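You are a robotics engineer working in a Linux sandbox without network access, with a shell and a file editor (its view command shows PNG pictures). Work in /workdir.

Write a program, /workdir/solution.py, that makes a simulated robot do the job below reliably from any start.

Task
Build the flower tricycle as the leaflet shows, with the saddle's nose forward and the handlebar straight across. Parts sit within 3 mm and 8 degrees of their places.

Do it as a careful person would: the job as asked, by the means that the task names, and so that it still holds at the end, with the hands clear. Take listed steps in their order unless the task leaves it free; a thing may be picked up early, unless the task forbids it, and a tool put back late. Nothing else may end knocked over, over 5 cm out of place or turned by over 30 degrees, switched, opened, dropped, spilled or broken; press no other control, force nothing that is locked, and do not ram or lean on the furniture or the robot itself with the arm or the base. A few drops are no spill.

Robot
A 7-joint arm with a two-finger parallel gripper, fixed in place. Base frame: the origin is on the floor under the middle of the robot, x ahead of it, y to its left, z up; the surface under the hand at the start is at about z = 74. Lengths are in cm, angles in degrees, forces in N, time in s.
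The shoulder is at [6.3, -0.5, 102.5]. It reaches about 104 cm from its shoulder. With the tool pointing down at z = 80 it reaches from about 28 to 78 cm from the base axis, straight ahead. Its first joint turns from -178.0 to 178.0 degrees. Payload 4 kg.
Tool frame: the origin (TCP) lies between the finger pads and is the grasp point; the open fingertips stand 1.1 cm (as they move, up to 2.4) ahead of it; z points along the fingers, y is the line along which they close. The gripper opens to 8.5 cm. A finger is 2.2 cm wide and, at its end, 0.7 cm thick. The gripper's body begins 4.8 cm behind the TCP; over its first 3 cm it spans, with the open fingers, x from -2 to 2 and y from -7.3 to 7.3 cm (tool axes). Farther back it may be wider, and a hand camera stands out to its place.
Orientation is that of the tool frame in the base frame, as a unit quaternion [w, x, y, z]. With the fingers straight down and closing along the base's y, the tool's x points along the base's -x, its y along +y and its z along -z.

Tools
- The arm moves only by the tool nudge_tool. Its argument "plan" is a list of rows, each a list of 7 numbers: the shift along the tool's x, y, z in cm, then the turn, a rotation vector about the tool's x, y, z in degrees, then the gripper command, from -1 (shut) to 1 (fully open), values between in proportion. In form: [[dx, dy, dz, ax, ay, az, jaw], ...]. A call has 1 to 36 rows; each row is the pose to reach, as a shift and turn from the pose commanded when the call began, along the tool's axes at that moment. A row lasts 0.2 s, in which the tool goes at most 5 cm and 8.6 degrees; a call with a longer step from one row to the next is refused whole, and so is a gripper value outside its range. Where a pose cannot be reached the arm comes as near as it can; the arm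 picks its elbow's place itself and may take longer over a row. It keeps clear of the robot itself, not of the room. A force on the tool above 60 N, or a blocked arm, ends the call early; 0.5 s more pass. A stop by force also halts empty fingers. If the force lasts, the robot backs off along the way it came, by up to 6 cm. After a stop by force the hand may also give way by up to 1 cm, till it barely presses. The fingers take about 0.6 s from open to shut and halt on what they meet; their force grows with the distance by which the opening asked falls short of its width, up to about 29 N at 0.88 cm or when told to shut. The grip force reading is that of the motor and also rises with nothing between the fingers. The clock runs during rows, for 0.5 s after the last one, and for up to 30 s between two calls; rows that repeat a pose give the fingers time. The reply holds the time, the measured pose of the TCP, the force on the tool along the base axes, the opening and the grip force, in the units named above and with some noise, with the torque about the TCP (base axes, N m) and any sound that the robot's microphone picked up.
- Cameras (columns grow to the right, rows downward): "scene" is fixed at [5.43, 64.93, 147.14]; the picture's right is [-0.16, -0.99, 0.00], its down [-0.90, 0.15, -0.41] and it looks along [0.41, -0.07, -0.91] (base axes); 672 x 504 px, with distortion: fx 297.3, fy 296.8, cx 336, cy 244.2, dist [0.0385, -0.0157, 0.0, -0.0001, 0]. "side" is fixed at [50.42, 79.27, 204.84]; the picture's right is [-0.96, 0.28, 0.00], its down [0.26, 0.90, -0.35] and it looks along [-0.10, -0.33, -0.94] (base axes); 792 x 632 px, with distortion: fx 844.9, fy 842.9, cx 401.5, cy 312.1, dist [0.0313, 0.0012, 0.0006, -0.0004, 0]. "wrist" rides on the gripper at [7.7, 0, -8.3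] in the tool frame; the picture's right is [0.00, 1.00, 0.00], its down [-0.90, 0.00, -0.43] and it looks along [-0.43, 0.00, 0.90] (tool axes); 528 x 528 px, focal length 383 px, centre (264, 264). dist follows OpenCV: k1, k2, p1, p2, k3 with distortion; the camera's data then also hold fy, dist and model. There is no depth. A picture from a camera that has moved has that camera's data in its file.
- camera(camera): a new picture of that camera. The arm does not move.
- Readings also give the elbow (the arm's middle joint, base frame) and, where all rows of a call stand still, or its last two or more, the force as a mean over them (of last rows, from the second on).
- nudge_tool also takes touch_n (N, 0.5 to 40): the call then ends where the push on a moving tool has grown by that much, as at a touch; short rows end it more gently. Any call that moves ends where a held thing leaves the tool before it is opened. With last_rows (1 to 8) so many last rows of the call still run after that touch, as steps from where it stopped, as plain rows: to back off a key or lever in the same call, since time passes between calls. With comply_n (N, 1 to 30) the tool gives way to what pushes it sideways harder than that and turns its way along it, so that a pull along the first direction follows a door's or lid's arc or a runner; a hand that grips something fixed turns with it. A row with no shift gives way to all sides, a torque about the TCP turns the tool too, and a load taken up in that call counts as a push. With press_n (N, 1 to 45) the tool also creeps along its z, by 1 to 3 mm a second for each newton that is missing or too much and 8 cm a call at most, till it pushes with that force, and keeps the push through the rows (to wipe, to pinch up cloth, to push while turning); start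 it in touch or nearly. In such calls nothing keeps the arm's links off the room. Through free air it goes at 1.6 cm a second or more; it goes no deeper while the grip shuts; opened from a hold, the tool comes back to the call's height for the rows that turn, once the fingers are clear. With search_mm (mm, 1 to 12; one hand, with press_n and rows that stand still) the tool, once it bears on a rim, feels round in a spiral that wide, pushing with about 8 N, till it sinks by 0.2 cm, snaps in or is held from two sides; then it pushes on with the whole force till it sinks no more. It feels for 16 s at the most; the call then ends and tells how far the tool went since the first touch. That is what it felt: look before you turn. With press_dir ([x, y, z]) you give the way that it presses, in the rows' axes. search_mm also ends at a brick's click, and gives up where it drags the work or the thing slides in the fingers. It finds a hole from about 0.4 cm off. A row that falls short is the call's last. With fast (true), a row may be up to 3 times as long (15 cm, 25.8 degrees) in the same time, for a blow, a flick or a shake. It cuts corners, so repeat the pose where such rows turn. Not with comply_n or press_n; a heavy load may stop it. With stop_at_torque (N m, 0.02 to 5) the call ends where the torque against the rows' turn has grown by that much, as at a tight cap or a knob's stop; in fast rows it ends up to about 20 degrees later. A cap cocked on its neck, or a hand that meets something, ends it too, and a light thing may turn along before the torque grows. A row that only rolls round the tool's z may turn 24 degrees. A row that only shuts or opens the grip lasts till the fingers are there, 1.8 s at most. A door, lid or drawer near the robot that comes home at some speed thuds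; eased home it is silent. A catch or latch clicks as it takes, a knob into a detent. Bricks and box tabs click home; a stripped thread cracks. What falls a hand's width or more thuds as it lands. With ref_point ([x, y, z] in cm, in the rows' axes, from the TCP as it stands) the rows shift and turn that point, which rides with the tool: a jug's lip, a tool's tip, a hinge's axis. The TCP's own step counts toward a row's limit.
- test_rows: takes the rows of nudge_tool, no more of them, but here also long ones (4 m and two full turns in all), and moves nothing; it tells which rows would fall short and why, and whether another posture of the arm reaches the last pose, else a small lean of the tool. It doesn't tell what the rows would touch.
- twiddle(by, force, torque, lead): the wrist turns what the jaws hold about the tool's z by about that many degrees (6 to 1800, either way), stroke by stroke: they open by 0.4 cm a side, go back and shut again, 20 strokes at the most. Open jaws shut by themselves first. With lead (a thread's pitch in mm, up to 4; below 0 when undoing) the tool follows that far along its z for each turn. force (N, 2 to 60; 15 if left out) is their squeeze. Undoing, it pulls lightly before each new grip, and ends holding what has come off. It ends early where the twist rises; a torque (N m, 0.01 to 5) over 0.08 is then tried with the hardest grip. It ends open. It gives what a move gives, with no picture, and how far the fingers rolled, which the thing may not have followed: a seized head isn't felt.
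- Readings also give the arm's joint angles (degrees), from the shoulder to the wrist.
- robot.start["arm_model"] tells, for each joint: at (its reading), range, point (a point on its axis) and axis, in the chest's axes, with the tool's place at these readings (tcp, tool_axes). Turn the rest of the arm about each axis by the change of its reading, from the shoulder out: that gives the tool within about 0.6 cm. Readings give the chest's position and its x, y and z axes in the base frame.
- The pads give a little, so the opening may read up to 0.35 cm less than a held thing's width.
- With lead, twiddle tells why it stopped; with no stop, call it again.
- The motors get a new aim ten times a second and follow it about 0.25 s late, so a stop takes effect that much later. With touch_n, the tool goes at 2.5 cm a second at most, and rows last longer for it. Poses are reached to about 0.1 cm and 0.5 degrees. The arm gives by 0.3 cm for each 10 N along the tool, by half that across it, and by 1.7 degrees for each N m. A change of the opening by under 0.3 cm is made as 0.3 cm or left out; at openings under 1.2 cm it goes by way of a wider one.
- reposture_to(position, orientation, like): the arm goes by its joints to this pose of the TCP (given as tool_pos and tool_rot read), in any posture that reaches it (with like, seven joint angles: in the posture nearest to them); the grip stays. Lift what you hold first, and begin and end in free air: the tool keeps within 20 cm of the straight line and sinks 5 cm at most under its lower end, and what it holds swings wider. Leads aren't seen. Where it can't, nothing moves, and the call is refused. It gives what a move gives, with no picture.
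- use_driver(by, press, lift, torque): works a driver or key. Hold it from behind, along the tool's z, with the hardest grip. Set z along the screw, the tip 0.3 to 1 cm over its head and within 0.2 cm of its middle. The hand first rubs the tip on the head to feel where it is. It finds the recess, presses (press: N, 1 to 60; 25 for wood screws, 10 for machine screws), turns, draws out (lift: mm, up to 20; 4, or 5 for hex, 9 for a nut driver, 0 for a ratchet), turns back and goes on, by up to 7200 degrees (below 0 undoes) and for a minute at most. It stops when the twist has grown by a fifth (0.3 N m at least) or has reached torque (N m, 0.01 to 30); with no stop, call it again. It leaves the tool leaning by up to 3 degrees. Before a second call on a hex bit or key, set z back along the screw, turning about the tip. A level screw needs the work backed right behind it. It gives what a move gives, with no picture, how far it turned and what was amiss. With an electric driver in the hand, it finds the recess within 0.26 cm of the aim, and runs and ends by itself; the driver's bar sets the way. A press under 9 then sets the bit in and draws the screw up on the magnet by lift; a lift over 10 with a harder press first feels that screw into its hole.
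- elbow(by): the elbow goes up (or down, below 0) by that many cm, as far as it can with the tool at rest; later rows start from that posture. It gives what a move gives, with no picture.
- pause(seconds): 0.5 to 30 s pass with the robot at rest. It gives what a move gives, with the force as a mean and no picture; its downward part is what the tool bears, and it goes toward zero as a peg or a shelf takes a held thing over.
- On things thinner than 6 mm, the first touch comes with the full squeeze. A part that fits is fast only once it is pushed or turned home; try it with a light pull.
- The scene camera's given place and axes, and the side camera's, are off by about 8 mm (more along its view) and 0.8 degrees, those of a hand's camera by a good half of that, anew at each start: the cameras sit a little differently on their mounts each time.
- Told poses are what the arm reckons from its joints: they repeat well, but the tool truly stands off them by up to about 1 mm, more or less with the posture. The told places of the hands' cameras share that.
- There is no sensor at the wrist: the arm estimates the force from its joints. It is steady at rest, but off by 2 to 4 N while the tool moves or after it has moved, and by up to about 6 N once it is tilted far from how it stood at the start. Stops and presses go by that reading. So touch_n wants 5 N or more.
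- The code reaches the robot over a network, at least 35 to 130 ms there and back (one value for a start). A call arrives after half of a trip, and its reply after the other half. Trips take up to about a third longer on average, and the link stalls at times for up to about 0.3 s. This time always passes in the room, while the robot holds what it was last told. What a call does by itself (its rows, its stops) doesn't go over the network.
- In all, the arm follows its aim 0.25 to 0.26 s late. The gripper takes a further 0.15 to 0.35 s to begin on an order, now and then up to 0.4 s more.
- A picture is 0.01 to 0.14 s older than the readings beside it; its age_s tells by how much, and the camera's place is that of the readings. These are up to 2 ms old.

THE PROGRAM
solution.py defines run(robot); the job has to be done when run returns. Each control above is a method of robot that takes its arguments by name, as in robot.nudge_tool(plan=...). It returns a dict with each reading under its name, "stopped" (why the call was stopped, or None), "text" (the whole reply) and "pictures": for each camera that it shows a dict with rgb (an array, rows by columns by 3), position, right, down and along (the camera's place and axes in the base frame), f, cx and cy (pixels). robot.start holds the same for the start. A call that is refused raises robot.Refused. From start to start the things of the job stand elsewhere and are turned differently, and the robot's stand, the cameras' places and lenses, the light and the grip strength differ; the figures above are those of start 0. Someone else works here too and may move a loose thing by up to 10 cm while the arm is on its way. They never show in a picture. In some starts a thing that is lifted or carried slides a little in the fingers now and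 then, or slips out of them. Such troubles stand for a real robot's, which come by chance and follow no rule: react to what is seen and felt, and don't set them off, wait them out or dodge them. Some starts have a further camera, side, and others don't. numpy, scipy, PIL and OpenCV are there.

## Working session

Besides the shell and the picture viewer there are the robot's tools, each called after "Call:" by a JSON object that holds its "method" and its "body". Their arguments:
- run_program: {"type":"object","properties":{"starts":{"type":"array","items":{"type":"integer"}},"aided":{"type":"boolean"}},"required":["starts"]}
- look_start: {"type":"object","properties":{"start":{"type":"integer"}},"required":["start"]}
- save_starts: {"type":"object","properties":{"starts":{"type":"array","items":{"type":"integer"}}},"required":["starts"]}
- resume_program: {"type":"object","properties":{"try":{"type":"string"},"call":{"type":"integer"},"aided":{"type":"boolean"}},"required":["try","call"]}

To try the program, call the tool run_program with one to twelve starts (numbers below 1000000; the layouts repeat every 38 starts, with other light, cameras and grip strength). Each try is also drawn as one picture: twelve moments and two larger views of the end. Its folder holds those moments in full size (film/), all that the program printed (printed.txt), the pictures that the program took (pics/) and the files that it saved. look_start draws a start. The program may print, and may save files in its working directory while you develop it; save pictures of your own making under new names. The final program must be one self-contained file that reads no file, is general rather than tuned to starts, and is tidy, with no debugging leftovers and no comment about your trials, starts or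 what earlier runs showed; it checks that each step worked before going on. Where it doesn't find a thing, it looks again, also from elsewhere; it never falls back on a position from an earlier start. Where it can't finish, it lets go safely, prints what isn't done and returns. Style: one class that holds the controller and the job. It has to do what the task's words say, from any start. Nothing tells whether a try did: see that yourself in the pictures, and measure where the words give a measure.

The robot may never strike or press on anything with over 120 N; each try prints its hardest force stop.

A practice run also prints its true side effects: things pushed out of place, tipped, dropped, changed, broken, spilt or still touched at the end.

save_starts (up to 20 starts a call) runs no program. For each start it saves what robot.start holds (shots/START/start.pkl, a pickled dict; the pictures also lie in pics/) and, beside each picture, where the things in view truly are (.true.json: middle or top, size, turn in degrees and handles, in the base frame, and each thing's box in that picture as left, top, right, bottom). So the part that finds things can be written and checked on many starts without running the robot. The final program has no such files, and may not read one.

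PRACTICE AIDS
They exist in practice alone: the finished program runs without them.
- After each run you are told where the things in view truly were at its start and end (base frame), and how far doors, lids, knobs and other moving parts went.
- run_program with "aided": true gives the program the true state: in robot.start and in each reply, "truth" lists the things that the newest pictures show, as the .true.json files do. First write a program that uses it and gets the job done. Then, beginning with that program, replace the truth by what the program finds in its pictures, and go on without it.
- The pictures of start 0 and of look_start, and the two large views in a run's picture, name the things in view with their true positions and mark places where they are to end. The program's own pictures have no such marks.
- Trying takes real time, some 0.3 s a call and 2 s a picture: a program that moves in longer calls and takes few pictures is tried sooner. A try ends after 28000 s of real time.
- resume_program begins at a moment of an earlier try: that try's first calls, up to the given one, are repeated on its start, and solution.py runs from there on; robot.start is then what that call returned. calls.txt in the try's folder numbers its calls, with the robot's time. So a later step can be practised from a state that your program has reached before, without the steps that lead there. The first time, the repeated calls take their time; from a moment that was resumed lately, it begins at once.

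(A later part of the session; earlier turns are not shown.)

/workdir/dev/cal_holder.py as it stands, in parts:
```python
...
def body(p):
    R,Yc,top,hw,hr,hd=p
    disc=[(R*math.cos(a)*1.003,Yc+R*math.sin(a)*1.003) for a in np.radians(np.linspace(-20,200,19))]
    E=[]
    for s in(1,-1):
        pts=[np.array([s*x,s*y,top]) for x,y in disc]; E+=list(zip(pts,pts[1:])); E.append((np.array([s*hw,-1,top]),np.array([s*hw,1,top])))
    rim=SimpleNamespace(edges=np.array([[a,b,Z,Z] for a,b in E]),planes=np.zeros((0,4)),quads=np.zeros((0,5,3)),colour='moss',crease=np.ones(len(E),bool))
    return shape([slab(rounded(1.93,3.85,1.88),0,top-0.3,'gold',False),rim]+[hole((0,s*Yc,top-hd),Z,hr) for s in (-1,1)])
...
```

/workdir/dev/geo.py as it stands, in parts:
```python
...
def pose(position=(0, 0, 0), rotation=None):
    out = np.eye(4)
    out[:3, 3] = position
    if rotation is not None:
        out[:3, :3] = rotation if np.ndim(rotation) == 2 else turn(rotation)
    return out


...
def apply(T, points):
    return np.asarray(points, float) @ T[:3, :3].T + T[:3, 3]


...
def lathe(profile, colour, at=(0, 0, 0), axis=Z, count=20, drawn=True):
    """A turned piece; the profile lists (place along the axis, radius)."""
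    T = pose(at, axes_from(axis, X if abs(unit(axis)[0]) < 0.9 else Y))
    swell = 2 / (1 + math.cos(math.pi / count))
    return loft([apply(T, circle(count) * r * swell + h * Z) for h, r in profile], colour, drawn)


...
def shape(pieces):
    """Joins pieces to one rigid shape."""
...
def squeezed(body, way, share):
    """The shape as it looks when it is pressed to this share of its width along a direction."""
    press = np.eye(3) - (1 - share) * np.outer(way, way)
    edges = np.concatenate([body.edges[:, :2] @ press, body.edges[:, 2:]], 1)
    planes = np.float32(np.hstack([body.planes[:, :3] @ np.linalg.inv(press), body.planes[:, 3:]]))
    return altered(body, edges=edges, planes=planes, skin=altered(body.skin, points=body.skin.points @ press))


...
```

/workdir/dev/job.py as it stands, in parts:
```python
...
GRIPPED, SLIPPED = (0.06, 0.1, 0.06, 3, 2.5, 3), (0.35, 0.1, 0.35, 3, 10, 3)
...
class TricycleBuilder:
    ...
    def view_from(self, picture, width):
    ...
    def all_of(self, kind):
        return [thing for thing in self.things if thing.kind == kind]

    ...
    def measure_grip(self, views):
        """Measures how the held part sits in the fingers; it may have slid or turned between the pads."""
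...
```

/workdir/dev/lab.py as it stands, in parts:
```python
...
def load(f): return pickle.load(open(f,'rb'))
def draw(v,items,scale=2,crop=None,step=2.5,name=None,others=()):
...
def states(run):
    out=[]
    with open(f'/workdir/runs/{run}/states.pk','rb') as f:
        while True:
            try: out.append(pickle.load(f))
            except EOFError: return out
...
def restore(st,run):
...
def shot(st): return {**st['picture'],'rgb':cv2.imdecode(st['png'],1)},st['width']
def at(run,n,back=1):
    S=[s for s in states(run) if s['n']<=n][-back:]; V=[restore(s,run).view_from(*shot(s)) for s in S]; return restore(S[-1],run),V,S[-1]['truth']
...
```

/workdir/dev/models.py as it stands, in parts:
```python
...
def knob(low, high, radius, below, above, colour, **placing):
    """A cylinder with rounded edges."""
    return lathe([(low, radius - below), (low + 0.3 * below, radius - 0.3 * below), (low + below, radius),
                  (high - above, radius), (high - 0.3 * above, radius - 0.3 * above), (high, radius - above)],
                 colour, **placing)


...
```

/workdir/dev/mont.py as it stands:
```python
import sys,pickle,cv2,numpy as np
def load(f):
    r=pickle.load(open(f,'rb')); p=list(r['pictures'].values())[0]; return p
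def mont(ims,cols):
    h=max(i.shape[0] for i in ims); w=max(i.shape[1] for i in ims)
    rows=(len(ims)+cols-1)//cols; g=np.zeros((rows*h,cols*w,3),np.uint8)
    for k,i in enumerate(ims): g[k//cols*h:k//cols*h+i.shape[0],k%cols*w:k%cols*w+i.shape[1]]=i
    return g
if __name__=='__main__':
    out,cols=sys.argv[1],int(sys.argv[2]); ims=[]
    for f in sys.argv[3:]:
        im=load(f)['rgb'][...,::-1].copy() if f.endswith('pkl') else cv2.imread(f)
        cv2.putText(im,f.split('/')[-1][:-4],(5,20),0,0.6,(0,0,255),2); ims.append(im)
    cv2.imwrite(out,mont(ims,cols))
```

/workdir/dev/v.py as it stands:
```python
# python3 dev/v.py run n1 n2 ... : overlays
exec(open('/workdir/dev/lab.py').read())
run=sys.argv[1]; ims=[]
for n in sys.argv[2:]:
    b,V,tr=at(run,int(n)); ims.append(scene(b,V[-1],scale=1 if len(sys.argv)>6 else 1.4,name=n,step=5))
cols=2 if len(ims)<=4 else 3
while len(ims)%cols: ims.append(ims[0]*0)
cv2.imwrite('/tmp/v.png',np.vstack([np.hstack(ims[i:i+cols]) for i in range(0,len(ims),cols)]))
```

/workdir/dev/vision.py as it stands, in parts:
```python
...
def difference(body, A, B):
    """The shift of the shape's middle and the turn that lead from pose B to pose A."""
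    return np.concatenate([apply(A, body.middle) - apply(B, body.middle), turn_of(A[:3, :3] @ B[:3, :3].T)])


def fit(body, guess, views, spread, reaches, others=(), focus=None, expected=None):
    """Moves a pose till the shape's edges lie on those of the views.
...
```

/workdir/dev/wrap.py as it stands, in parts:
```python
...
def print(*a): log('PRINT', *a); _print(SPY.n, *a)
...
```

```bash
cd /workdir; rm -f /tmp/v.png; python3 dev/v.py 023_start58 204 212 225 228 239 241; sh dev/L 023_start55 160 216 190 | grep -v "nud [23] \[" | cut -c1-150
```

```text
160 nud 11 {'touch_n': 8} [39.98,43.03,84.32] F[-0.6,-1.1,6.0] w 1.4 37.4 
161 locate frame 1 moved [0.04,0.03,-0.01,-0.04,-0.25,0.05] err [0.06,-0.05,0.07] tilt 0/0
161 grip wheel [0.01,-0.03,-0.02,0.36,-0.09,0.17] err [0.08,0.05,0.1] tilt 90/90
163 nud 6 [39.95,42.95,88.97] F[0.1,-0.5,-2.1] w 2.31 0.1 
164 locate frame 1 moved [-0.04,-0.04,-0.04,0.13,-0.17,-0.01] err [0.03,-0.09,0.03] tilt 0/0
164 MOUNTED front wheel 1 True [0.03,0.03,-0.1,0.34] err [0.06,-0.09,-0.08] tilt 90/90
164 PLAN front axle to front axle cost 3.0 w 1.99 0 0 cpu 2
166 rep 0 [35.16,20.9,95.53] F[0.0,1.1,-0.7] w 2.31 0.2 [ 34 13 -1 110 0 57 0]
168 locate axle 1 moved [0.08,0.13,-0.0,0.01,-0.01,-1.59] err [0.12,0.06,0.07] tilt 90/90
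169 nud 5 [37.54,17.84,83.2] F[-0.3,0.1,2.1] w 3.12 0.0 
170 locate axle 2 moved [0.03,-0.01,-0.01,0.05,-0.07,0.24] err [0.15,0.05,0.06] tilt 90/90
171 nud 12 {'touch_n': 9} [37.59,17.87,78.27] F[-0.6,0.3,1.4] w 3.12 0.0 
174 nud 5 [37.56,17.88,81.23] F[-1.0,0.8,-1.0] w 2.0 37.9 
174 LOW 6 6 6 6 6 6 6 6 5 4 4 4 4 4 6 8 8 cpu 0.0
175 nud 7 [39.96,22.44,82.89] F[-0.8,0.2,1.1] w 2.0 37.1 
176 nud 8 [42.76,27.89,81.57] F[0.0,-0.7,0.1] w 2.0 37.4 
177 nud 8 [45.15,32.49,85.16] F[-1.5,-0.7,0.5] w 2.0 36.7 
178 locate frame 1 moved [-0.07,0.05,0.05,-0.22,-0.03,0.02] err [-0.05,-0.04,0.08] tilt 0/0
178 grip axle [-0.14,-0.03,0.29,-0.02,-2.61,-0.48] err [-0.01,-0.02,-0.24] tilt 87/90
180 locate frame 2 moved [0.02,0.02,0.0,-0.05,0.1,0.03] err [-0.02,-0.02,0.08] tilt 0/0
180 grip axle [0.0,0.0,0.0,0.03,-0.06,-0.03] err [0.01,-0.02,-0.22] tilt 90/92
182 locate frame 3 moved [0.01,0.0,0.01,0.05,0.11,-0.05] err [-0.01,-0.02,0.09] tilt 0/0
182 grip axle [-0.0,0.0,0.0,-0.02,0.08,-0.06] err [0.02,0.0,-0.27] tilt 90/92
184 nud 9 {'touch_n': 8} [43.3,36.21,82.33] F[-0.2,-1.1,0.6] w 1.96 36.5 
185 locate frame 1 moved [-0.17,0.53,-0.02,0.01,0.08,2.02] err [0.02,0.01,0.07] tilt 0/0
185 grip axle [0.01,0.04,0.01,-0.11,0.46,0.92] err [-0.01,0.03,-0.06] tilt 90/89
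186 nud 4 [44.0,34.76,82.3] F[-1.1,1.4,0.0] w 1.96 36.2 
186 PRINT front axle: the axle did not go in
186 PLAN front axle to front axle cost 0.9 w 1.99 2 2 cpu 0
186 LOW 10 10 10 10 10 10 8 cpu 0.0
187 nud 10 [45.15,33.58,85.31] F[0.4,0.1,0.5] w 1.96 36.3 
188 locate frame 1 moved [-0.03,-0.07,0.0,-0.04,-0.28,0.15] err [-0.01,-0.06,0.08] tilt 0/0
188 grip axle [0.02,0.0,0.01,-0.12,-0.68,0.04] err [-0.0,-0.01,0.01] tilt 89/88
190 locate frame 2 moved [0.04,0.01,-0.0,-0.03,0.11,0.04] err [0.03,-0.04,0.08] tilt 0/0
190 grip axle [0.0,-0.0,0.02,-0.22,-0.46,-0.02] err [0.02,0.03,-0.08] tilt 89/89
192 locate frame 3 moved [-0.0,0.07,-0.02,-0.12,0.27,-0.21] err [0.03,0.02,0.06] tilt 1/0
192 grip axle [-0.0,0.0,0.0,-0.02,0.0,0.03] err [0.04,0.06,-0.05] tilt 90/89
194 nud 9 {'touch_n': 8} [43.24,37.18,82.25] F[1.0,-2.0,-0.2] w 1.96 36.4 
195 locate frame 1 moved [-0.0,-0.02,0.02,0.23,-0.08,0.04] err [0.03,0.0,0.08] tilt 0/0
195 grip axle [-0.02,-0.0,-0.03,0.43,1.23,-0.11] err [-0.03,0.0,0.01] tilt 91/89
196 nud 13 {'touch_n': 8} [41.62,40.21,82.26] F[3.2,-1.1,-1.0] w 1.96 36.5 
197 locate frame 1 moved [-0.09,0.32,-0.01,0.11,-0.09,1.06] err [0.04,0.03,0.07] tilt 0/0
197 grip axle [0.0,-0.04,0.0,0.05,0.06,-0.8] err [-0.05,0.01,-0.02] tilt 90/88
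198 nud 3 {'touch_n': 8} [41.47,40.75,82.27] F[2.6,-1.3,-1.9] w 1.96 36.2 
199 locate frame 1 moved [-0.1,0.33,-0.0,0.01,-0.0,1.27] err [0.04,0.06,0.07] tilt 0/0
199 grip axle [0.0,0.0,0.0,-0.01,0.14,-0.02] err [0.01,0.02,-0.03] tilt 90/89
200 nud 8 [44.06,35.91,82.41] F[-0.7,1.2,-0.5] w 1.96 35.2 
200 PRINT front axle: the axle did not go in
200 PLAN front axle to table cost 3.7 w 1.99 2 -5 cpu 17
200 LOW 10 10 10 8 6 6 6 cpu 0.0
201 nud 12 [46.47,30.02,83.39] F[-1.3,0.8,0.6] w 1.92 34.9 
202 grip axle [-0.55,-0.0,1.39,-0.41,-13.38,0.59] err [0.03,-0.25,-0.26] tilt 70/57
203 nud 5 [46.6,29.89,79.03] F[-0.5,-1.1,0.1] w 1.92 34.9 
204 nud 5 {'touch_n': 7} [46.54,29.81,78.42] F[0.3,-1.5,3.6] w 1.92 35.2 
206 nud 6 [46.64,29.13,83.33] F[0.1,0.1,-2.0] w 2.92 0.1 
206 PLAN front axle to front axle cost 2.5 w 1.99 8 0 cpu 4
207 nud 4 [46.69,29.14,95.66] F[-0.9,-0.1,-0.3] w 2.92 0.1 
208 rep 0 [42.42,30.15,95.61] F[-0.4,0.8,0.6] w 2.92 0.1 [ 45 30 2 84 5 71 -130]
210 locate axle 1 moved [0.1,0.23,-0.03,-0.02,0.08,0.68] err [0.08,-0.06,0.15] tilt 83/84
211 nud 5 [46.53,30.8,82.33] F[-0.1,0.4,1.0] w 3.08 0.2 
212 locate axle 2 moved [-0.02,-0.02,0.0,0.15,0.01,0.0] err [0.07,-0.08,0.15] tilt 83/84
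213 nud 11 {'touch_n': 9} [46.68,30.17,77.45] F[0.3,1.5,1.4] w 3.08 0.0 
216 nud 5 [46.61,30.14,80.45] F[-0.1,1.3,-0.6] w 1.96 36.2 
216 LOW 4 4 6 6 cpu 0.0
```

View /tmp/v.png

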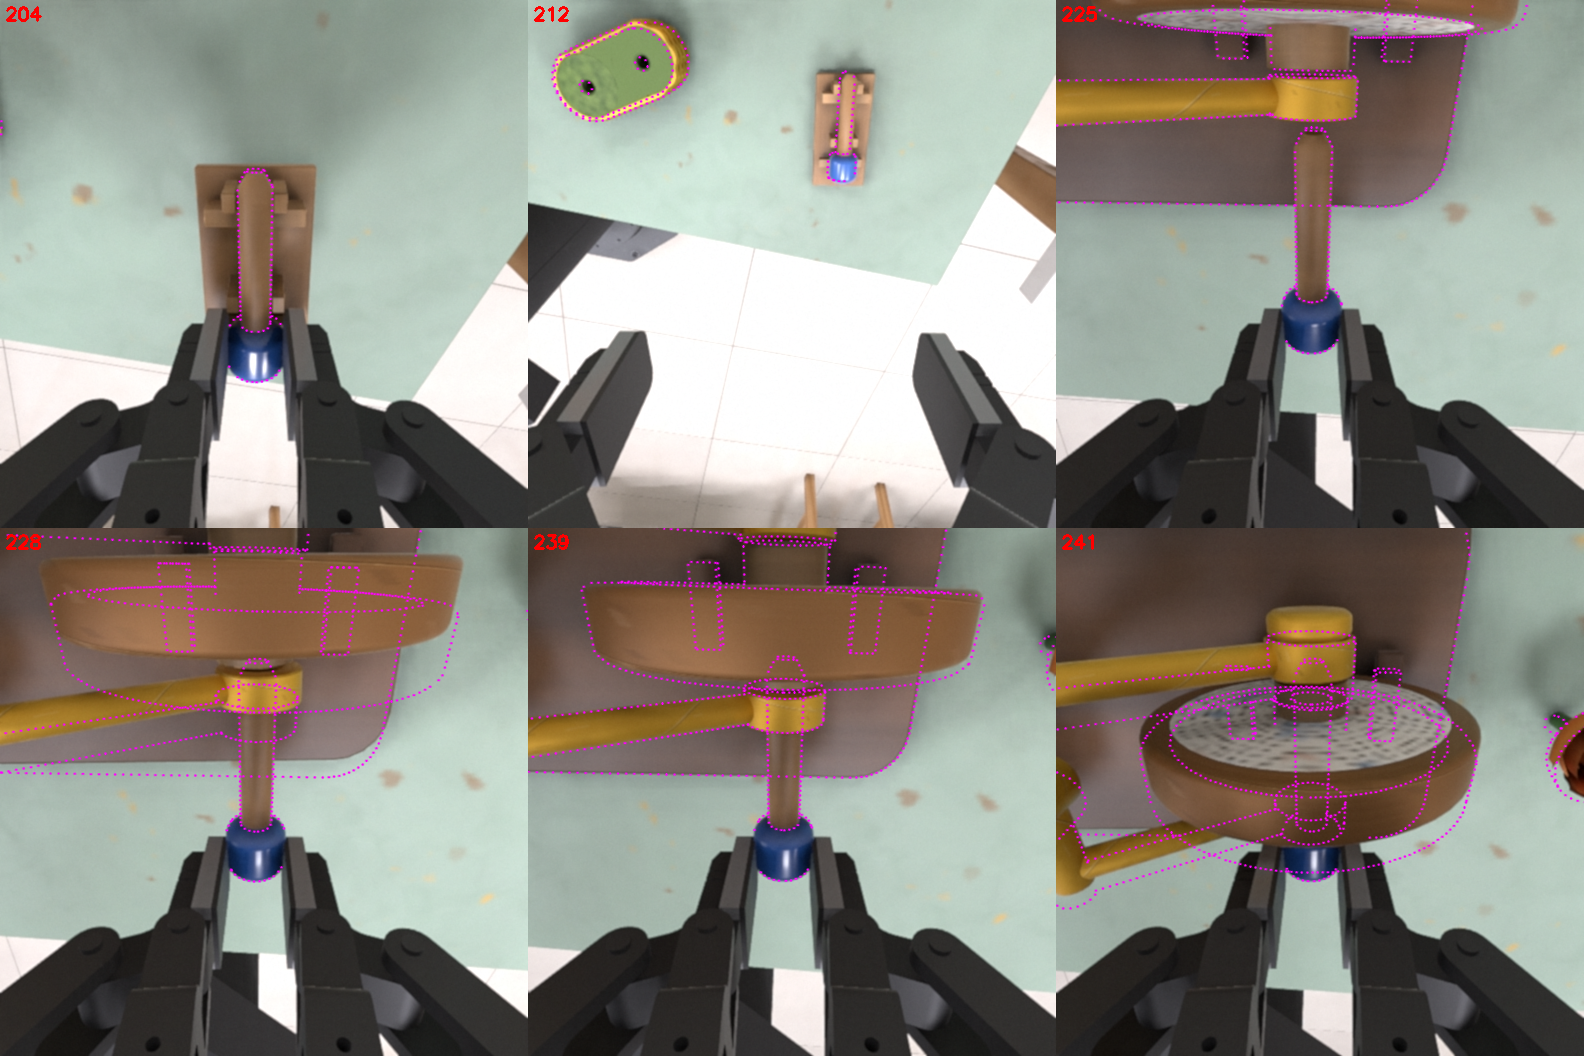

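```bash
cd /workdir; rm -f /tmp/v.png; python3 dev/v.py 023_start58 196 198 200 221; for r in $(ls runs | grep -E "^0(19|21|22|23)"); do echo "$r: $(grep -E 'grip axle' runs/$r/log.txt | head -5 | sed -E 's/.*grip axle \[([^,]*),([^,]*),([^,]*),([^,]*),([^,]*),([^]]*)\] err \[([^,]*),([^,]*),([^]]*)\] tilt (.*)/dz\3 p\5 ez\9|/' | tr '\n' ' ')"; done 2>/dev/null | cut -c1-200
```

```text
019_start1: dz0.0 p0.25 ez0.02| dz0.01 p-0.5 ez-0.02| dz0.0 p-0.13 ez-0.02| dz-0.02 p-0.12 ez-0.04| dz-0.01 p0.34 ez-0.03| 
019_start13: 
019_start14: dz0.02 p0.2 ez0.04| dz-0.0 p-0.05 ez0.02| dz-0.0 p-0.08 ez0.07| dz-0.02 p-0.31 ez0.02| dz0.01 p-0.05 ez0.03| 
019_start19: dz-0.01 p-0.44 ez0.06| dz-0.0 p0.02 ez0.03| dz-0.0 p-0.06 ez0.04| dz0.01 p0.47 ez0.05| dz0.01 p-0.06 ez0.02| 
019_start2: dz-0.04 p-1.68 ez0.02| dz0.0 p-0.58 ez-0.06| dz-0.0 p-0.13 ez-0.05| dz0.01 p-0.34 ez0.01| dz-0.01 p0.09 ez0.02| 
019_start33: dz0.01 p0.98 ez0.09| dz0.02 p-0.31 ez-0.02| dz-0.01 p-1.14 ez0.05| dz-0.01 p0.01 ez0.04| dz-0.01 p0.39 ez0.01| 
021_start15: dz-0.02 p-0.44 ez-0.05| dz0.02 p0.27 ez0.11| dz0.05 p1.4 ez-0.0| dz0.01 p-0.11 ez0.02| dz-0.04 p0.27 ez0.02| 
021_start31: 
021_start36: 
021_start4: 
021_start5: 
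021_start7: 
022_start10: dz0.02 p0.24 ez0.04| dz0.02 p-0.27 ez-0.01| dz0.0 p-0.02 ez0.05| dz-0.04 p0.13 ez0.09| dz-0.0 p-0.04 ez0.03| 
022_start12: dz-0.0 p-0.05 ez0.03| dz-0.03 p0.35 ez0.1| dz-0.0 p-0.12 ez0.08| dz-0.0 p-0.06 ez0.07| dz0.02 p0.79 ez0.09| 
022_start3: dz0.03 p0.12 ez0.06| dz0.03 p0.1 ez-0.02| dz0.0 p-0.13 ez-0.02| dz-0.06 p-0.24 ez0.04| dz0.0 p0.14 ez0.05| 
022_start6: dz0.02 p-0.77 ez0.04| dz0.01 p-0.23 ez-0.02| dz0.01 p-0.33 ez-0.04| dz0.01 p0.0 ez-0.06| dz-0.02 p0.69 ez-0.03| 
022_start8: dz0.02 p-0.26 ez-0.02| dz0.02 p-0.33 ez-0.04| dz0.0 p0.01 ez-0.01| dz-0.04 p0.07 ez0.09| dz-0.01 p0.38 ez0.04| 
022_start9: dz0.01 p-1.22 ez0.04| dz0.02 p0.0 ez-0.01| dz0.03 p0.29 ez-0.01| dz-0.05 p0.48 ez0.16| dz-0.01 p0.1 ez0.1| 
023_start54: 
023_start55: dz0.29 p-2.61 ez-0.24| dz0.0 p-0.06 ez-0.22| dz0.0 p0.08 ez-0.27| dz0.01 p0.46 ez-0.06| dz0.01 p-0.68 ez0.01| 
023_start58: dz-0.0 p-0.25 ez0.03| dz-0.0 p1.55 ez-0.25| dz-0.01 p0.57 ez-0.27| dz-0.03 p2.41 ez-0.25| dz0.02 p-0.07 ez-0.09| 
023_start59: dz0.02 p-0.16 ez0.07| dz0.02 p-0.28 ez0.09| dz0.0 p0.13 ez0.1| dz-0.03 p0.22 ez0.11| dz-0.0 p0.15 ez0.08| 
023_start60: dz0.02 p-0.42 ez0.01| dz0.02 p-0.16 ez0.01| dz0.01 p0.18 ez-0.02| dz-0.04 p0.09 ez0.06| dz-0.01 p0.29 ez0.06| 
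023_start61: dz0.01 p-0.19 ez-0.04| dz0.01 p-0.07 ez-0.04| dz-0.01 p0.23 ez-0.08| dz-0.02 p-0.02 ez-0.0| dz0.0 p0.18 ez-0.0| 
```

View /tmp/v.png

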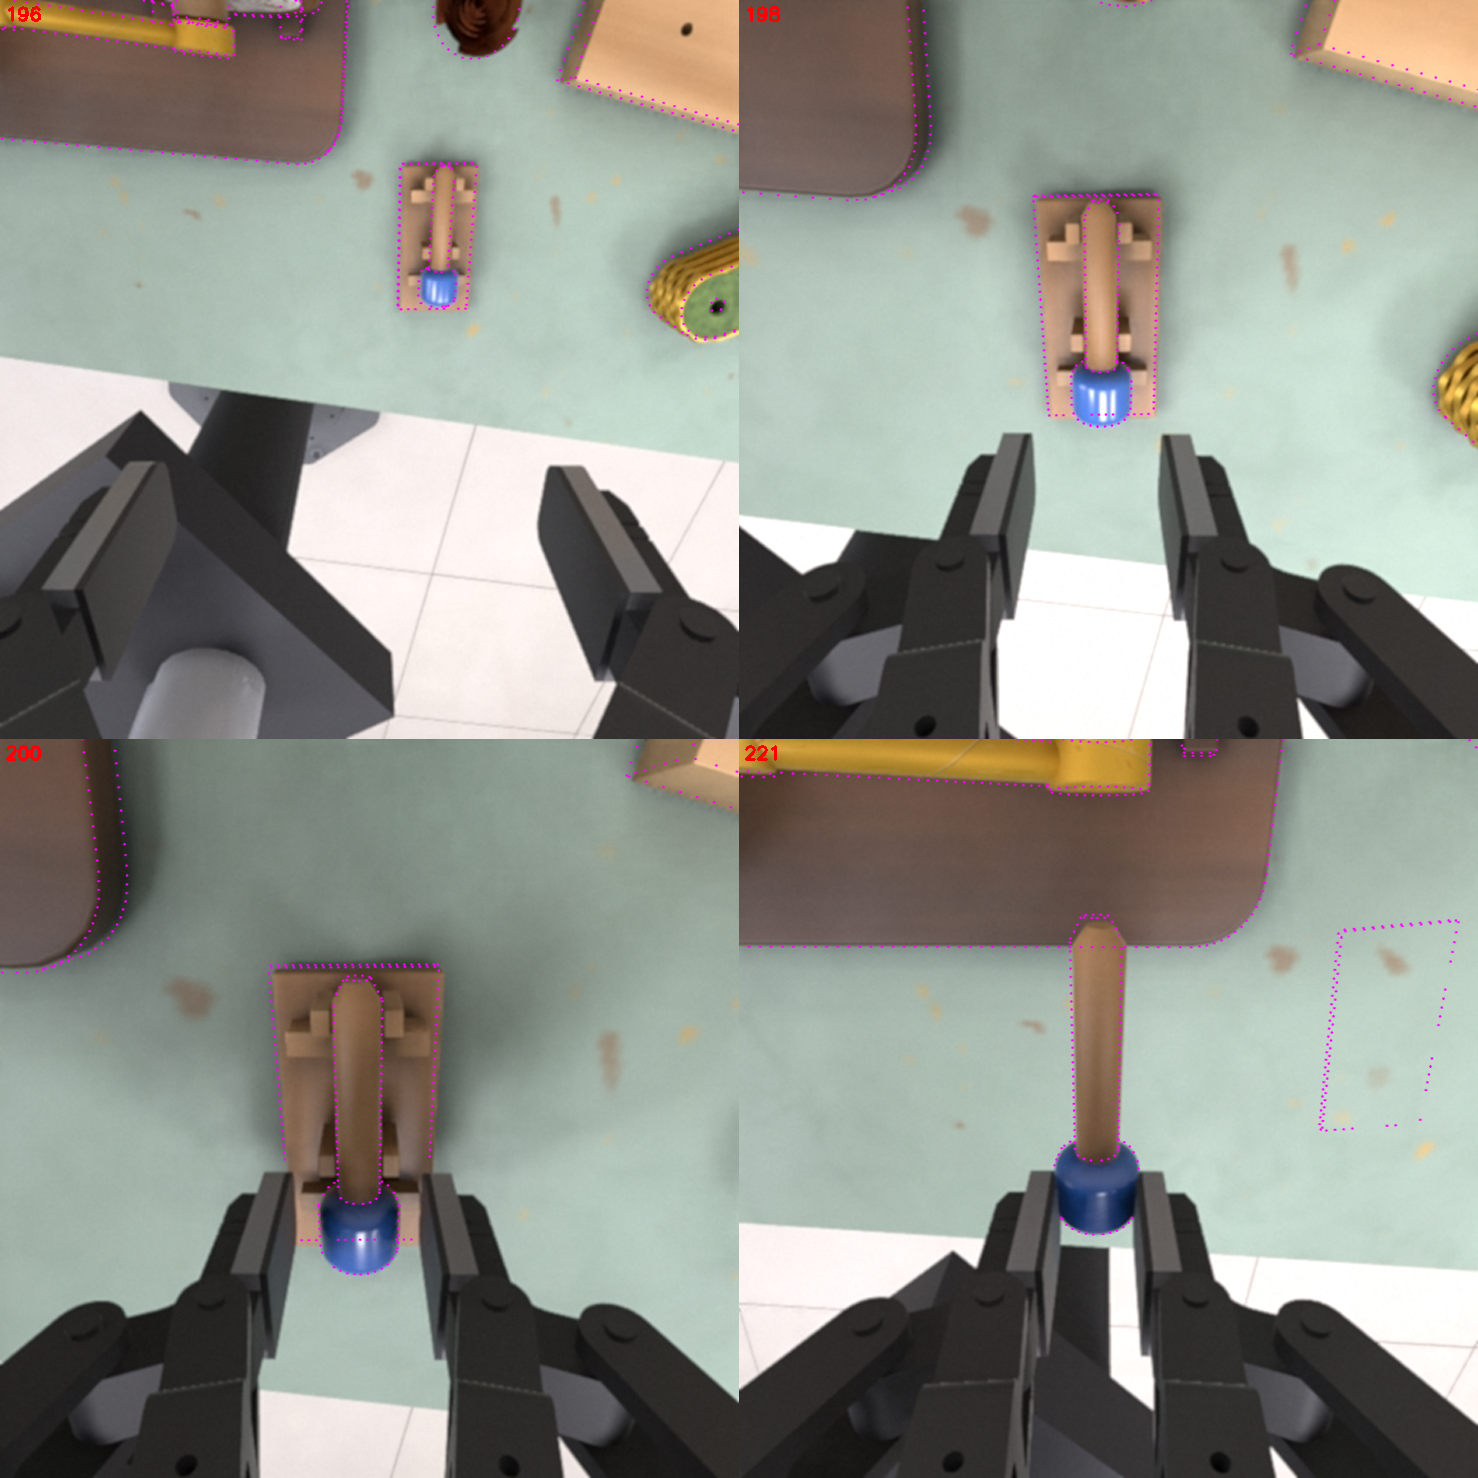

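```bash
cd /workdir; export OMP_NUM_THREADS=1 OPENBLAS_NUM_THREADS=1; cat > /tmp/t.py <<'E'
exec(open('/workdir/dev/lab.py').read())
for run in sorted(os.listdir('runs')):
    if run[:3] not in('019','021','022','023') or not os.path.exists(f'runs/{run}/states.pk'): continue
    S=[s for s in states(run) if s['things'] and all(t['pose'] is not None for t in s['things'])]
    if not S: continue
    b=restore(S[0],run); r=b.all_of('rest')[0]; a=b.all_of('axle')[0]
    print(run[4:],round(r.pose[:3,0]@a.pose[:3,2]),end='; ')
print()
ims=[]
for run,n in (('023_start55',178),('023_start58',263),('023_start58',299)):
    b,V,tr=at(run,n); v=V[-1]; p=b.held; g0=p.grip
    firm=fit(p.body,g0,[v.in_hand],GRIPPED,(5,3,2,2),expected=p.first_grip)
    b.measure_grip([v]); g1=p.grip
    for g in (firm.pose,g1):
        f=fit(p.body,g,[v.in_hand],(1e-3,)*6,(2,)); print(run,n,round(f.support,1),round(f.agreement,2))
        w=SimpleNamespace(**{**vars(v),'blockers':v.blockers[:1]})
        ims.append(draw(w,[(p.body,v.tool@g)],scale=2.2,crop=300,step=4)[:,200:460])
cv2.imwrite('/tmp/v.png',np.hstack(ims))
E
python3 /tmp/t.py
```

```text
start1 1; start13 1; start14 1; start19 1; start2 1; start33 1; start15 1; start31 1; start36 1; start4 1; start5 1; start7 -1; start10 1; start12 -1; start3 1; start6 -1; start8 1; start9 1; start55 1; start58 -1; start59 1; start60 1; start61 1; 
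023_start55 178 87.7 0.69
023_start55 178 105.8 0.85
023_start58 263 86.8 0.68
023_start58 263 105.4 0.86
023_start58 299 83.2 0.65
023_start58 299 103.6 0.87
```

View /tmp/v.png

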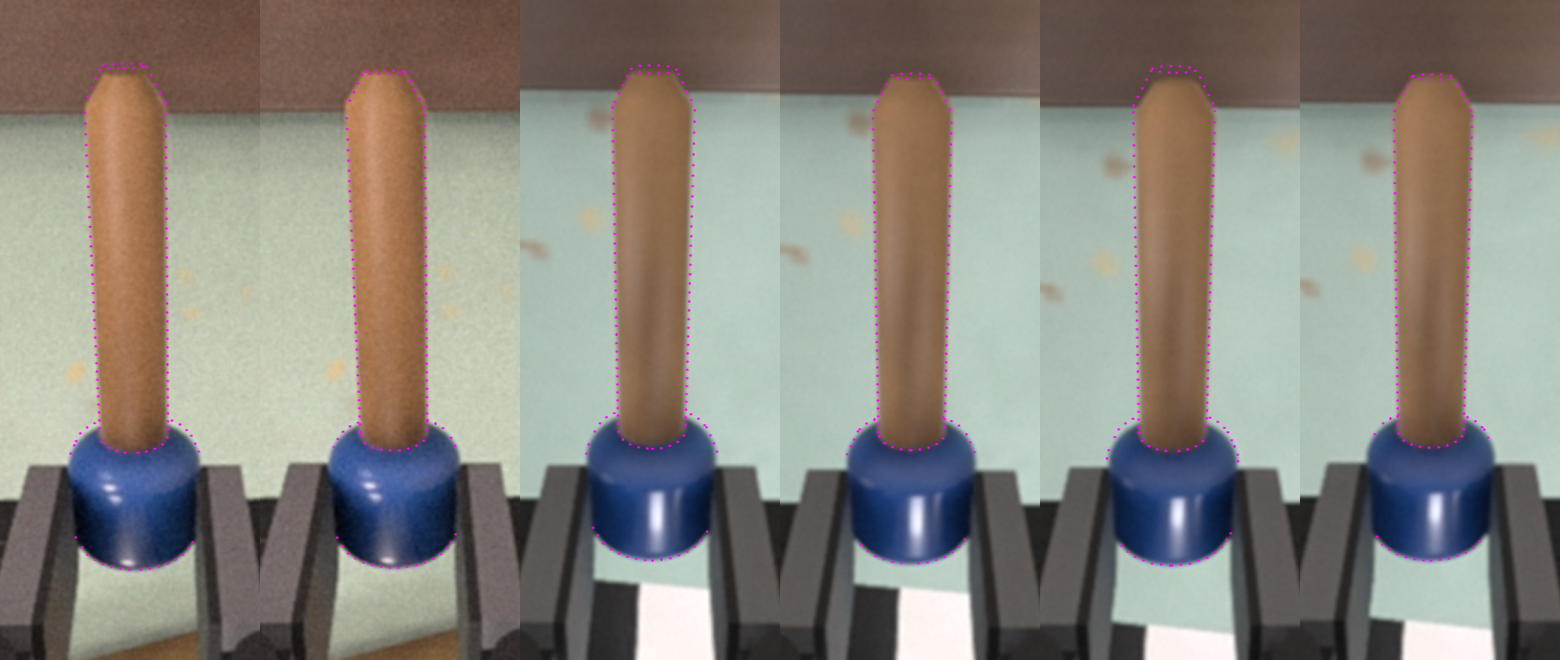

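```bash
cd /workdir; export OMP_NUM_THREADS=1 OPENBLAS_NUM_THREADS=1; cat dev/mkgrips.py; grep -n "^def shape" -A32 dev/geo.py; grep -n "^def lathe" -A16 dev/geo.py; python3 - <<'E'
exec(open('/workdir/dev/lab.py').read())
b,V,tr=at('023_start55',178); print([t for t in tr if 'axle' in t['name']])
E
```

```text
# collects in-hand pictures with a verified grip
exec(open('/workdir/dev/lab.py').read())
out=[]
for run in sys.argv[1:]:
    S=states(run)
    for st,nx in zip(S,S[1:]):
        if st['held'] is None or nx['held']!=st['held']: continue
        b=restore(st,run); p=b.held
        if p.kind=='frame': continue
        g=nx['things'][st['held']]['grip']; pic,w=shot(st); v=b.view_from(pic,w)
        c=apply(v.tool@g,p.body.middle); L=[t for t in st['truth'] if NAMES.get(t['name'])==p.kind]
        if not L: continue
        t=min(L,key=lambda t:np.linalg.norm(c-t['centre'])); e=np.linalg.norm(c-t['centre'])
        out.append(dict(run=run,st=st,good=g,err=e,kind=p.kind,centre=t['centre'],slid=difference(p.body,g,p.grip)))
pickle.dump(out,open('/tmp/grips.pk','wb'))
import collections
print(collections.Counter((o['kind'],o['err']<0.25) for o in out))
for o in out:
    if np.linalg.norm(o['slid'][:3])>0.2 or abs(o['slid'][4])>4 or o['err']>0.3: print(o['run'],o['st']['n'],o['kind'],o['slid'].round(2),'err %.2f'%o['err'])
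150:def shape(pieces):
151-    """Joins pieces to one rigid shape."""
152-    solids = [p for p in pieces if len(p.planes)]
153-    corners = np.vstack([p.quads[:, :4].reshape(-1, 3) for p in solids])
154-    middle = (corners.min(0) + corners.max(0)) / 2
155-    return SimpleNamespace(
156-        pieces=pieces, corners=np.unique(corners.round(3), axis=0), middle=middle,
157-        radius=np.linalg.norm(corners - middle, axis=1).max(),
158-        edges=np.concatenate([p.edges for p in pieces]), crease=np.concatenate([p.crease for p in pieces]),
159-        edge_colours=np.array([p.colour for p in pieces for _ in p.edges]),
160-        centres=np.vstack([np.tile(p.edges[:, :2].sum((0, 1)) / max(2 * len(p.edges), 1), (len(p.edges), 1)) for p in pieces]),
161-        planes=np.vstack([p.planes for p in solids]).astype(np.float32),
162-        firsts=np.cumsum([0] + [len(p.planes) for p in solids[:-1]]))
163-
164-
165-def squeezed(body, way, share):
166-    """The shape as it looks when it is pressed to this share of its width along a direction."""
167-    press = np.eye(3) - (1 - share) * np.outer(way, way)
168-    edges = np.concatenate([body.edges[:, :2] @ press, body.edges[:, 2:]], 1)
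169-    planes = np.float32(np.hstack([body.planes[:, :3] @ np.linalg.inv(press), body.planes[:, 3:]]))
170-    return altered(body, edges=edges, planes=planes, skin=altered(body.skin, points=body.skin.points @ press))
171-
172-
173-def hidden(body, points, eye, skin=0.03):
174-    """Which points the shape hides from the eye (all in the shape's frame)."""
175-    out = np.zeros(len(points), bool)
176-    rays = unit(points - eye)
177-    to_middle = body.middle - eye
178-    near = to_middle @ to_middle - (rays @ to_middle) ** 2 < body.radius ** 2
179-    if near.any():
180-        normals, offsets = body.planes[:, :3], body.planes[:, 3] - np.float32(skin)
181-        slope = (points[near] - eye).astype(np.float32) @ normals.T
182-        slope[slope == 0] = 1e-9
115:def lathe(profile, colour, at=(0, 0, 0), axis=Z, count=20, drawn=True):
116-    """A turned piece; the profile lists (place along the axis, radius)."""
117-    T = pose(at, axes_from(axis, X if abs(unit(axis)[0]) < 0.9 else Y))
118-    swell = 2 / (1 + math.cos(math.pi / count))
119-    return loft([apply(T, circle(count) * r * swell + h * Z) for h, r in profile], colour, drawn)
120-
121-
122-def rod(a, b, radius, colour, count=16):
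123-    along = np.subtract(b, a)
124-    return lathe([(0, radius), (np.linalg.norm(along), radius)], colour, a, along, count)
125-
126-
127-def slab(outline, low, high, colour, drawn=True):
128-    return loft([[(x, y, z) for x, y in outline] for z in (low, high)], colour, drawn)
129-
130-
131-def box(xs, ys, zs, colour, drawn=True):
[{'name': 'blue-headed axle', 'centre': [43.8, 35.3, 83.0], 'size': [2.0, 2.0, 7.1], 'yaw': 27.0, 'tilt': 90, 'foot_top_z': [81.9, 84.0]}, {'name': 'axle rest', 'centre': [39.7, 19.4, 75.1], 'size': [4.0, 8.0, 2.2], 'yaw': -55.0, 'tilt': 0, 'foot_top_z': [74.0, 76.2]}]
```

```bash
cd /workdir; export OMP_NUM_THREADS=1 OPENBLAS_NUM_THREADS=1; python3 dev/mkgrips.py $(ls runs | grep -E "^0(19|22|23)" | grep -v start54) 021_start15 | head -1; cat > dev/t22.py <<'E'
# bias of the free in-hand fit against the truth
exec(open('/workdir/dev/lab.py').read())
G=load('/tmp/grips.pk')
for kind in sys.argv[1].split(','):
    R=[]; seen={}
    for o in G:
        if o['kind']!=kind or o['err']>0.25: continue
        seen[o['run']]=seen.get(o['run'],0)+1
        if seen[o['run']]>3: continue
        b=restore(o['st'],o['run']); p=b.held; v=b.view_from(*shot(o['st'])); g=o['good']; body=p.body
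        if body.soft: body=squeezed(body,g[1,:3],min(1,b.width/p.width))
        firm=fit(body,g,[v.in_hand],(0.03,0.1,0.03,1,0.5,1),(3,2,2)); fr=fit(body,g,[v.in_hand],(0.6,0.1,0.6,3,10,3),(8,5,3,2,2,2))
        d=difference(body,fr.pose,firm.pose); e=v.tool[:3,:3].T@(apply(v.tool@fr.pose,body.middle)-o['centre'])
        R.append([*d[[0,2,4]],*e,fr.support/firm.support,firm.agreement])
        if '-v' in sys.argv: print(o['run'],o['st']['n'],np.round(R[-1],2))
    R=np.array(R); print(kind,len(R),'dx dz pitch | err xyz | ratio agr',np.median(R,0).round(2),'sd',R.std(0).round(2))
E
python3 dev/t22.py axle -v | cut -c1-100 | awk 'NR%3==1'; python3 dev/t22.py axle,wheel,pin,saddle,handlebar,holder,rose
```

```text
Counter({('pin', np.True_): 198, ('wheel', np.True_): 195, ('axle', np.True_): 144, ('rose', np.True_): 96, ('saddle', np.True_): 94, ('holder', np.True_): 48, ('handlebar', np.True_): 48, ('axle', np.False_): 26, ('pin', np.False_): 21, ('rose', np.False_): 5, ('saddle', np.False_): 4})
019_start1 226 [-0.01  0.02 -0.29  0.02  0.01  0.01  1.02  0.76]
019_start14 219 [-0.09  0.08 -0.33 -0.15  0.02  0.05  1.05  0.88]
019_start19 214 [-0.04  0.03 -0.29 -0.11  0.07 -0.03  0.99  0.85]
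019_start2 242 [-0.02  0.02 -0.06  0.12 -0.03  0.03  1.    0.8 ]
019_start33 216 [-0.02  0.04 -0.31  0.2  -0.02  0.    1.01  0.77]
022_start10 268 [-0.04  0.17 -2.87  0.11 -0.1   0.14  1.05  0.8 ]
022_start12 214 [-0.17  0.19 -1.9  -0.26 -0.02  0.08  1.13  0.7 ]
022_start3 228 [-0.07  0.18 -2.54  0.05  0.05  0.13  1.17  0.68]
022_start6 281 [ 0.02  0.06 -1.98  0.08 -0.05  0.1   1.03  0.8 ]
022_start8 216 [-0.05  0.14 -1.77  0.13 -0.02  0.16  1.05  0.83]
022_start9 228 [-0.08  0.16 -1.89  0.1  -0.    0.13  1.09  0.74]
023_start55 178 [-0.    0.01 -0.14 -0.02 -0.02  0.25  1.    0.86]
023_start58 228 [-0.04  0.24 -4.04 -0.07 -0.01  0.33  1.08  0.72]
023_start59 234 [-0.1   0.21 -1.93 -0.01  0.01  0.14  1.1   0.77]
023_start60 231 [-0.11  0.2  -1.57  0.05 -0.01  0.2   1.12  0.78]
023_start61 223 [-0.02  0.12 -2.25  0.08  0.    0.17  1.02  0.77]
021_start15 276 [-0.05  0.19  1.57  0.16  0.02  0.12  1.1   0.69]
axle 51 dx dz pitch | err xyz | ratio agr [-0.04  0.11 -1.26  0.05 -0.    0.13  1.04  0.78] sd [0.04
axle 51 dx dz pitch | err xyz | ratio agr [-0.04  0.11 -1.26  0.05 -0.    0.13  1.04  0.78] sd [0.04 0.08 1.19 0.09 0.04 0.1  0.05 0.05]
wheel 54 dx dz pitch | err xyz | ratio agr [ 0.   -0.01  0.24  0.01  0.   -0.07  1.01  0.66] sd [0.02 0.03 2.09 0.06 0.04 0.05 0.02 0.06]
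pin 54 dx dz pitch | err xyz | ratio agr [-0.06  0.09 -0.47 -0.12  0.    0.11  1.02  0.6 ] sd [0.07 0.08 1.78 0.1  0.04 0.11 0.04 0.06]
saddle 48 dx dz pitch | err xyz | ratio agr [ 0.02 -0.03 -0.16  0.03 -0.02 -0.05  1.03  0.75] sd [0.09 0.14 2.99 0.12 0.05 0.14 0.04 0.07]
handlebar 48 dx dz pitch | err xyz | ratio agr [ 0.07 -0.04  0.43  0.09 -0.   -0.13  1.04  0.69] sd [0.04 0.04 0.75 0.07 0.04 0.06 0.03 0.04]
holder 48 dx dz pitch | err xyz | ratio agr [-0.01  0.01 -0.06  0.    0.   -0.04  1.01  0.59] sd [0.03 0.03 0.27 0.06 0.05 0.06 0.02 0.04]
rose 48 dx dz pitch | err xyz | ratio agr [-0.03  0.05 -0.08  0.07 -0.    0.01  1.02  0.64] sd [0.05 0.08 0.31 0.07 0.04 0.07 0.03 0.03]
```

```bash
cd /workdir; export OMP_NUM_THREADS=1 OPENBLAS_NUM_THREADS=1; cat > dev/cal_axle.py <<'E'
exec(open('/workdir/dev/lab.py').read())
G=load('/tmp/grips.pk'); D=[]; seen={}
for o in G:
    if o['kind']!='axle': continue
    seen[o['run']]=seen.get(o['run'],0)+1
    if seen[o['run']]==1: g0=o['st']['things'][o['st']['held']]['first_grip']
    if seen[o['run']]>3 or o['run']=='023_start58': continue
    b=restore(o['st'],o['run']); v=b.view_from(*shot(o['st'])); e=v.tool[:3,:3].T@(apply(v.tool@g0,b.held.body.middle)-o['centre'])
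    if abs(e[2])<0.2: D.append((v.in_hand,g0,e,o['run']))
print(len(D),np.mean([d[2] for d in D],0))
def model(x):
    L,r,tip,tl,H,R,be,ab=x
    return shape([lathe([(-L,tip),(-L+tl,r),(0,r)],'wood'),knob(0,H,R,be,ab,'blue')])
def score(x):
    body=model(x); return np.mean([fit(body,g,[v],(0.1,0.1,0.02,1,0.3,1),(3,2)).support for v,g,e,r in D])
def bias(x):
    body=model(x); R=[]
    for v,g,e,r in D:
        f=fit(body,g,[v],(0.1,0.1,0.02,1,0.3,1),(3,2)); fr=fit(body,f.pose,[v],(0.6,0.1,0.6,3,10,3),(8,5,3,2,2,2)); R.append([*difference(body,fr.pose,f.pose)[[0,2,4]],fr.support/f.support,f.agreement])
    return np.mean(R,0).round(2),np.std(R,0).round(2)
x=np.array([5.2,0.503,0.27,0.443,1.87,0.995,0.4,0.3]); best=score(x); print(best,bias(x))
for scale in (1,0.6,0.35):
    for k,s in enumerate([0.05,0.01,0.03,0.05,0.04,0.015,0.06,0.06]):
        for sg in (1,-1):
            while True:
                y=x.copy(); y[k]+=sg*s*scale; c=score(y)
                if c>best: best,x=c,y
                else: break
    print(round(best,1),x.round(3),bias(x))
E
time python3 dev/cal_axle.py
```

```text
48 [ 0.101 -0.003 -0.032]
93.66802199422212 (array([-0.06,  0.12, -1.36,  1.1 ,  0.75]), array([0.05, 0.11, 1.34, 0.09, 0.07]))
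97.5 [5.15  0.503 0.27  0.393 1.87  0.98  0.4   0.24 ] (array([-0.03,  0.07, -0.97,  1.07,  0.78]), array([0.03, 0.08, 1.18, 0.08, 0.06]))
99.8 [5.12  0.497 0.27  0.333 1.87  0.971 0.436 0.24 ] (array([ 0.01,  0.01, -0.46,  1.06,  0.8 ]), array([0.04, 0.08, 1.02, 0.08, 0.07]))
100.1 [5.12  0.497 0.27  0.35  1.87  0.976 0.436 0.24 ] (array([ 0.  ,  0.  , -0.32,  1.06,  0.8 ]), array([0.03, 0.08, 1.01, 0.08, 0.07]))
real	0m22.275s
user	0m21.296s
sys	0m0.602s
```

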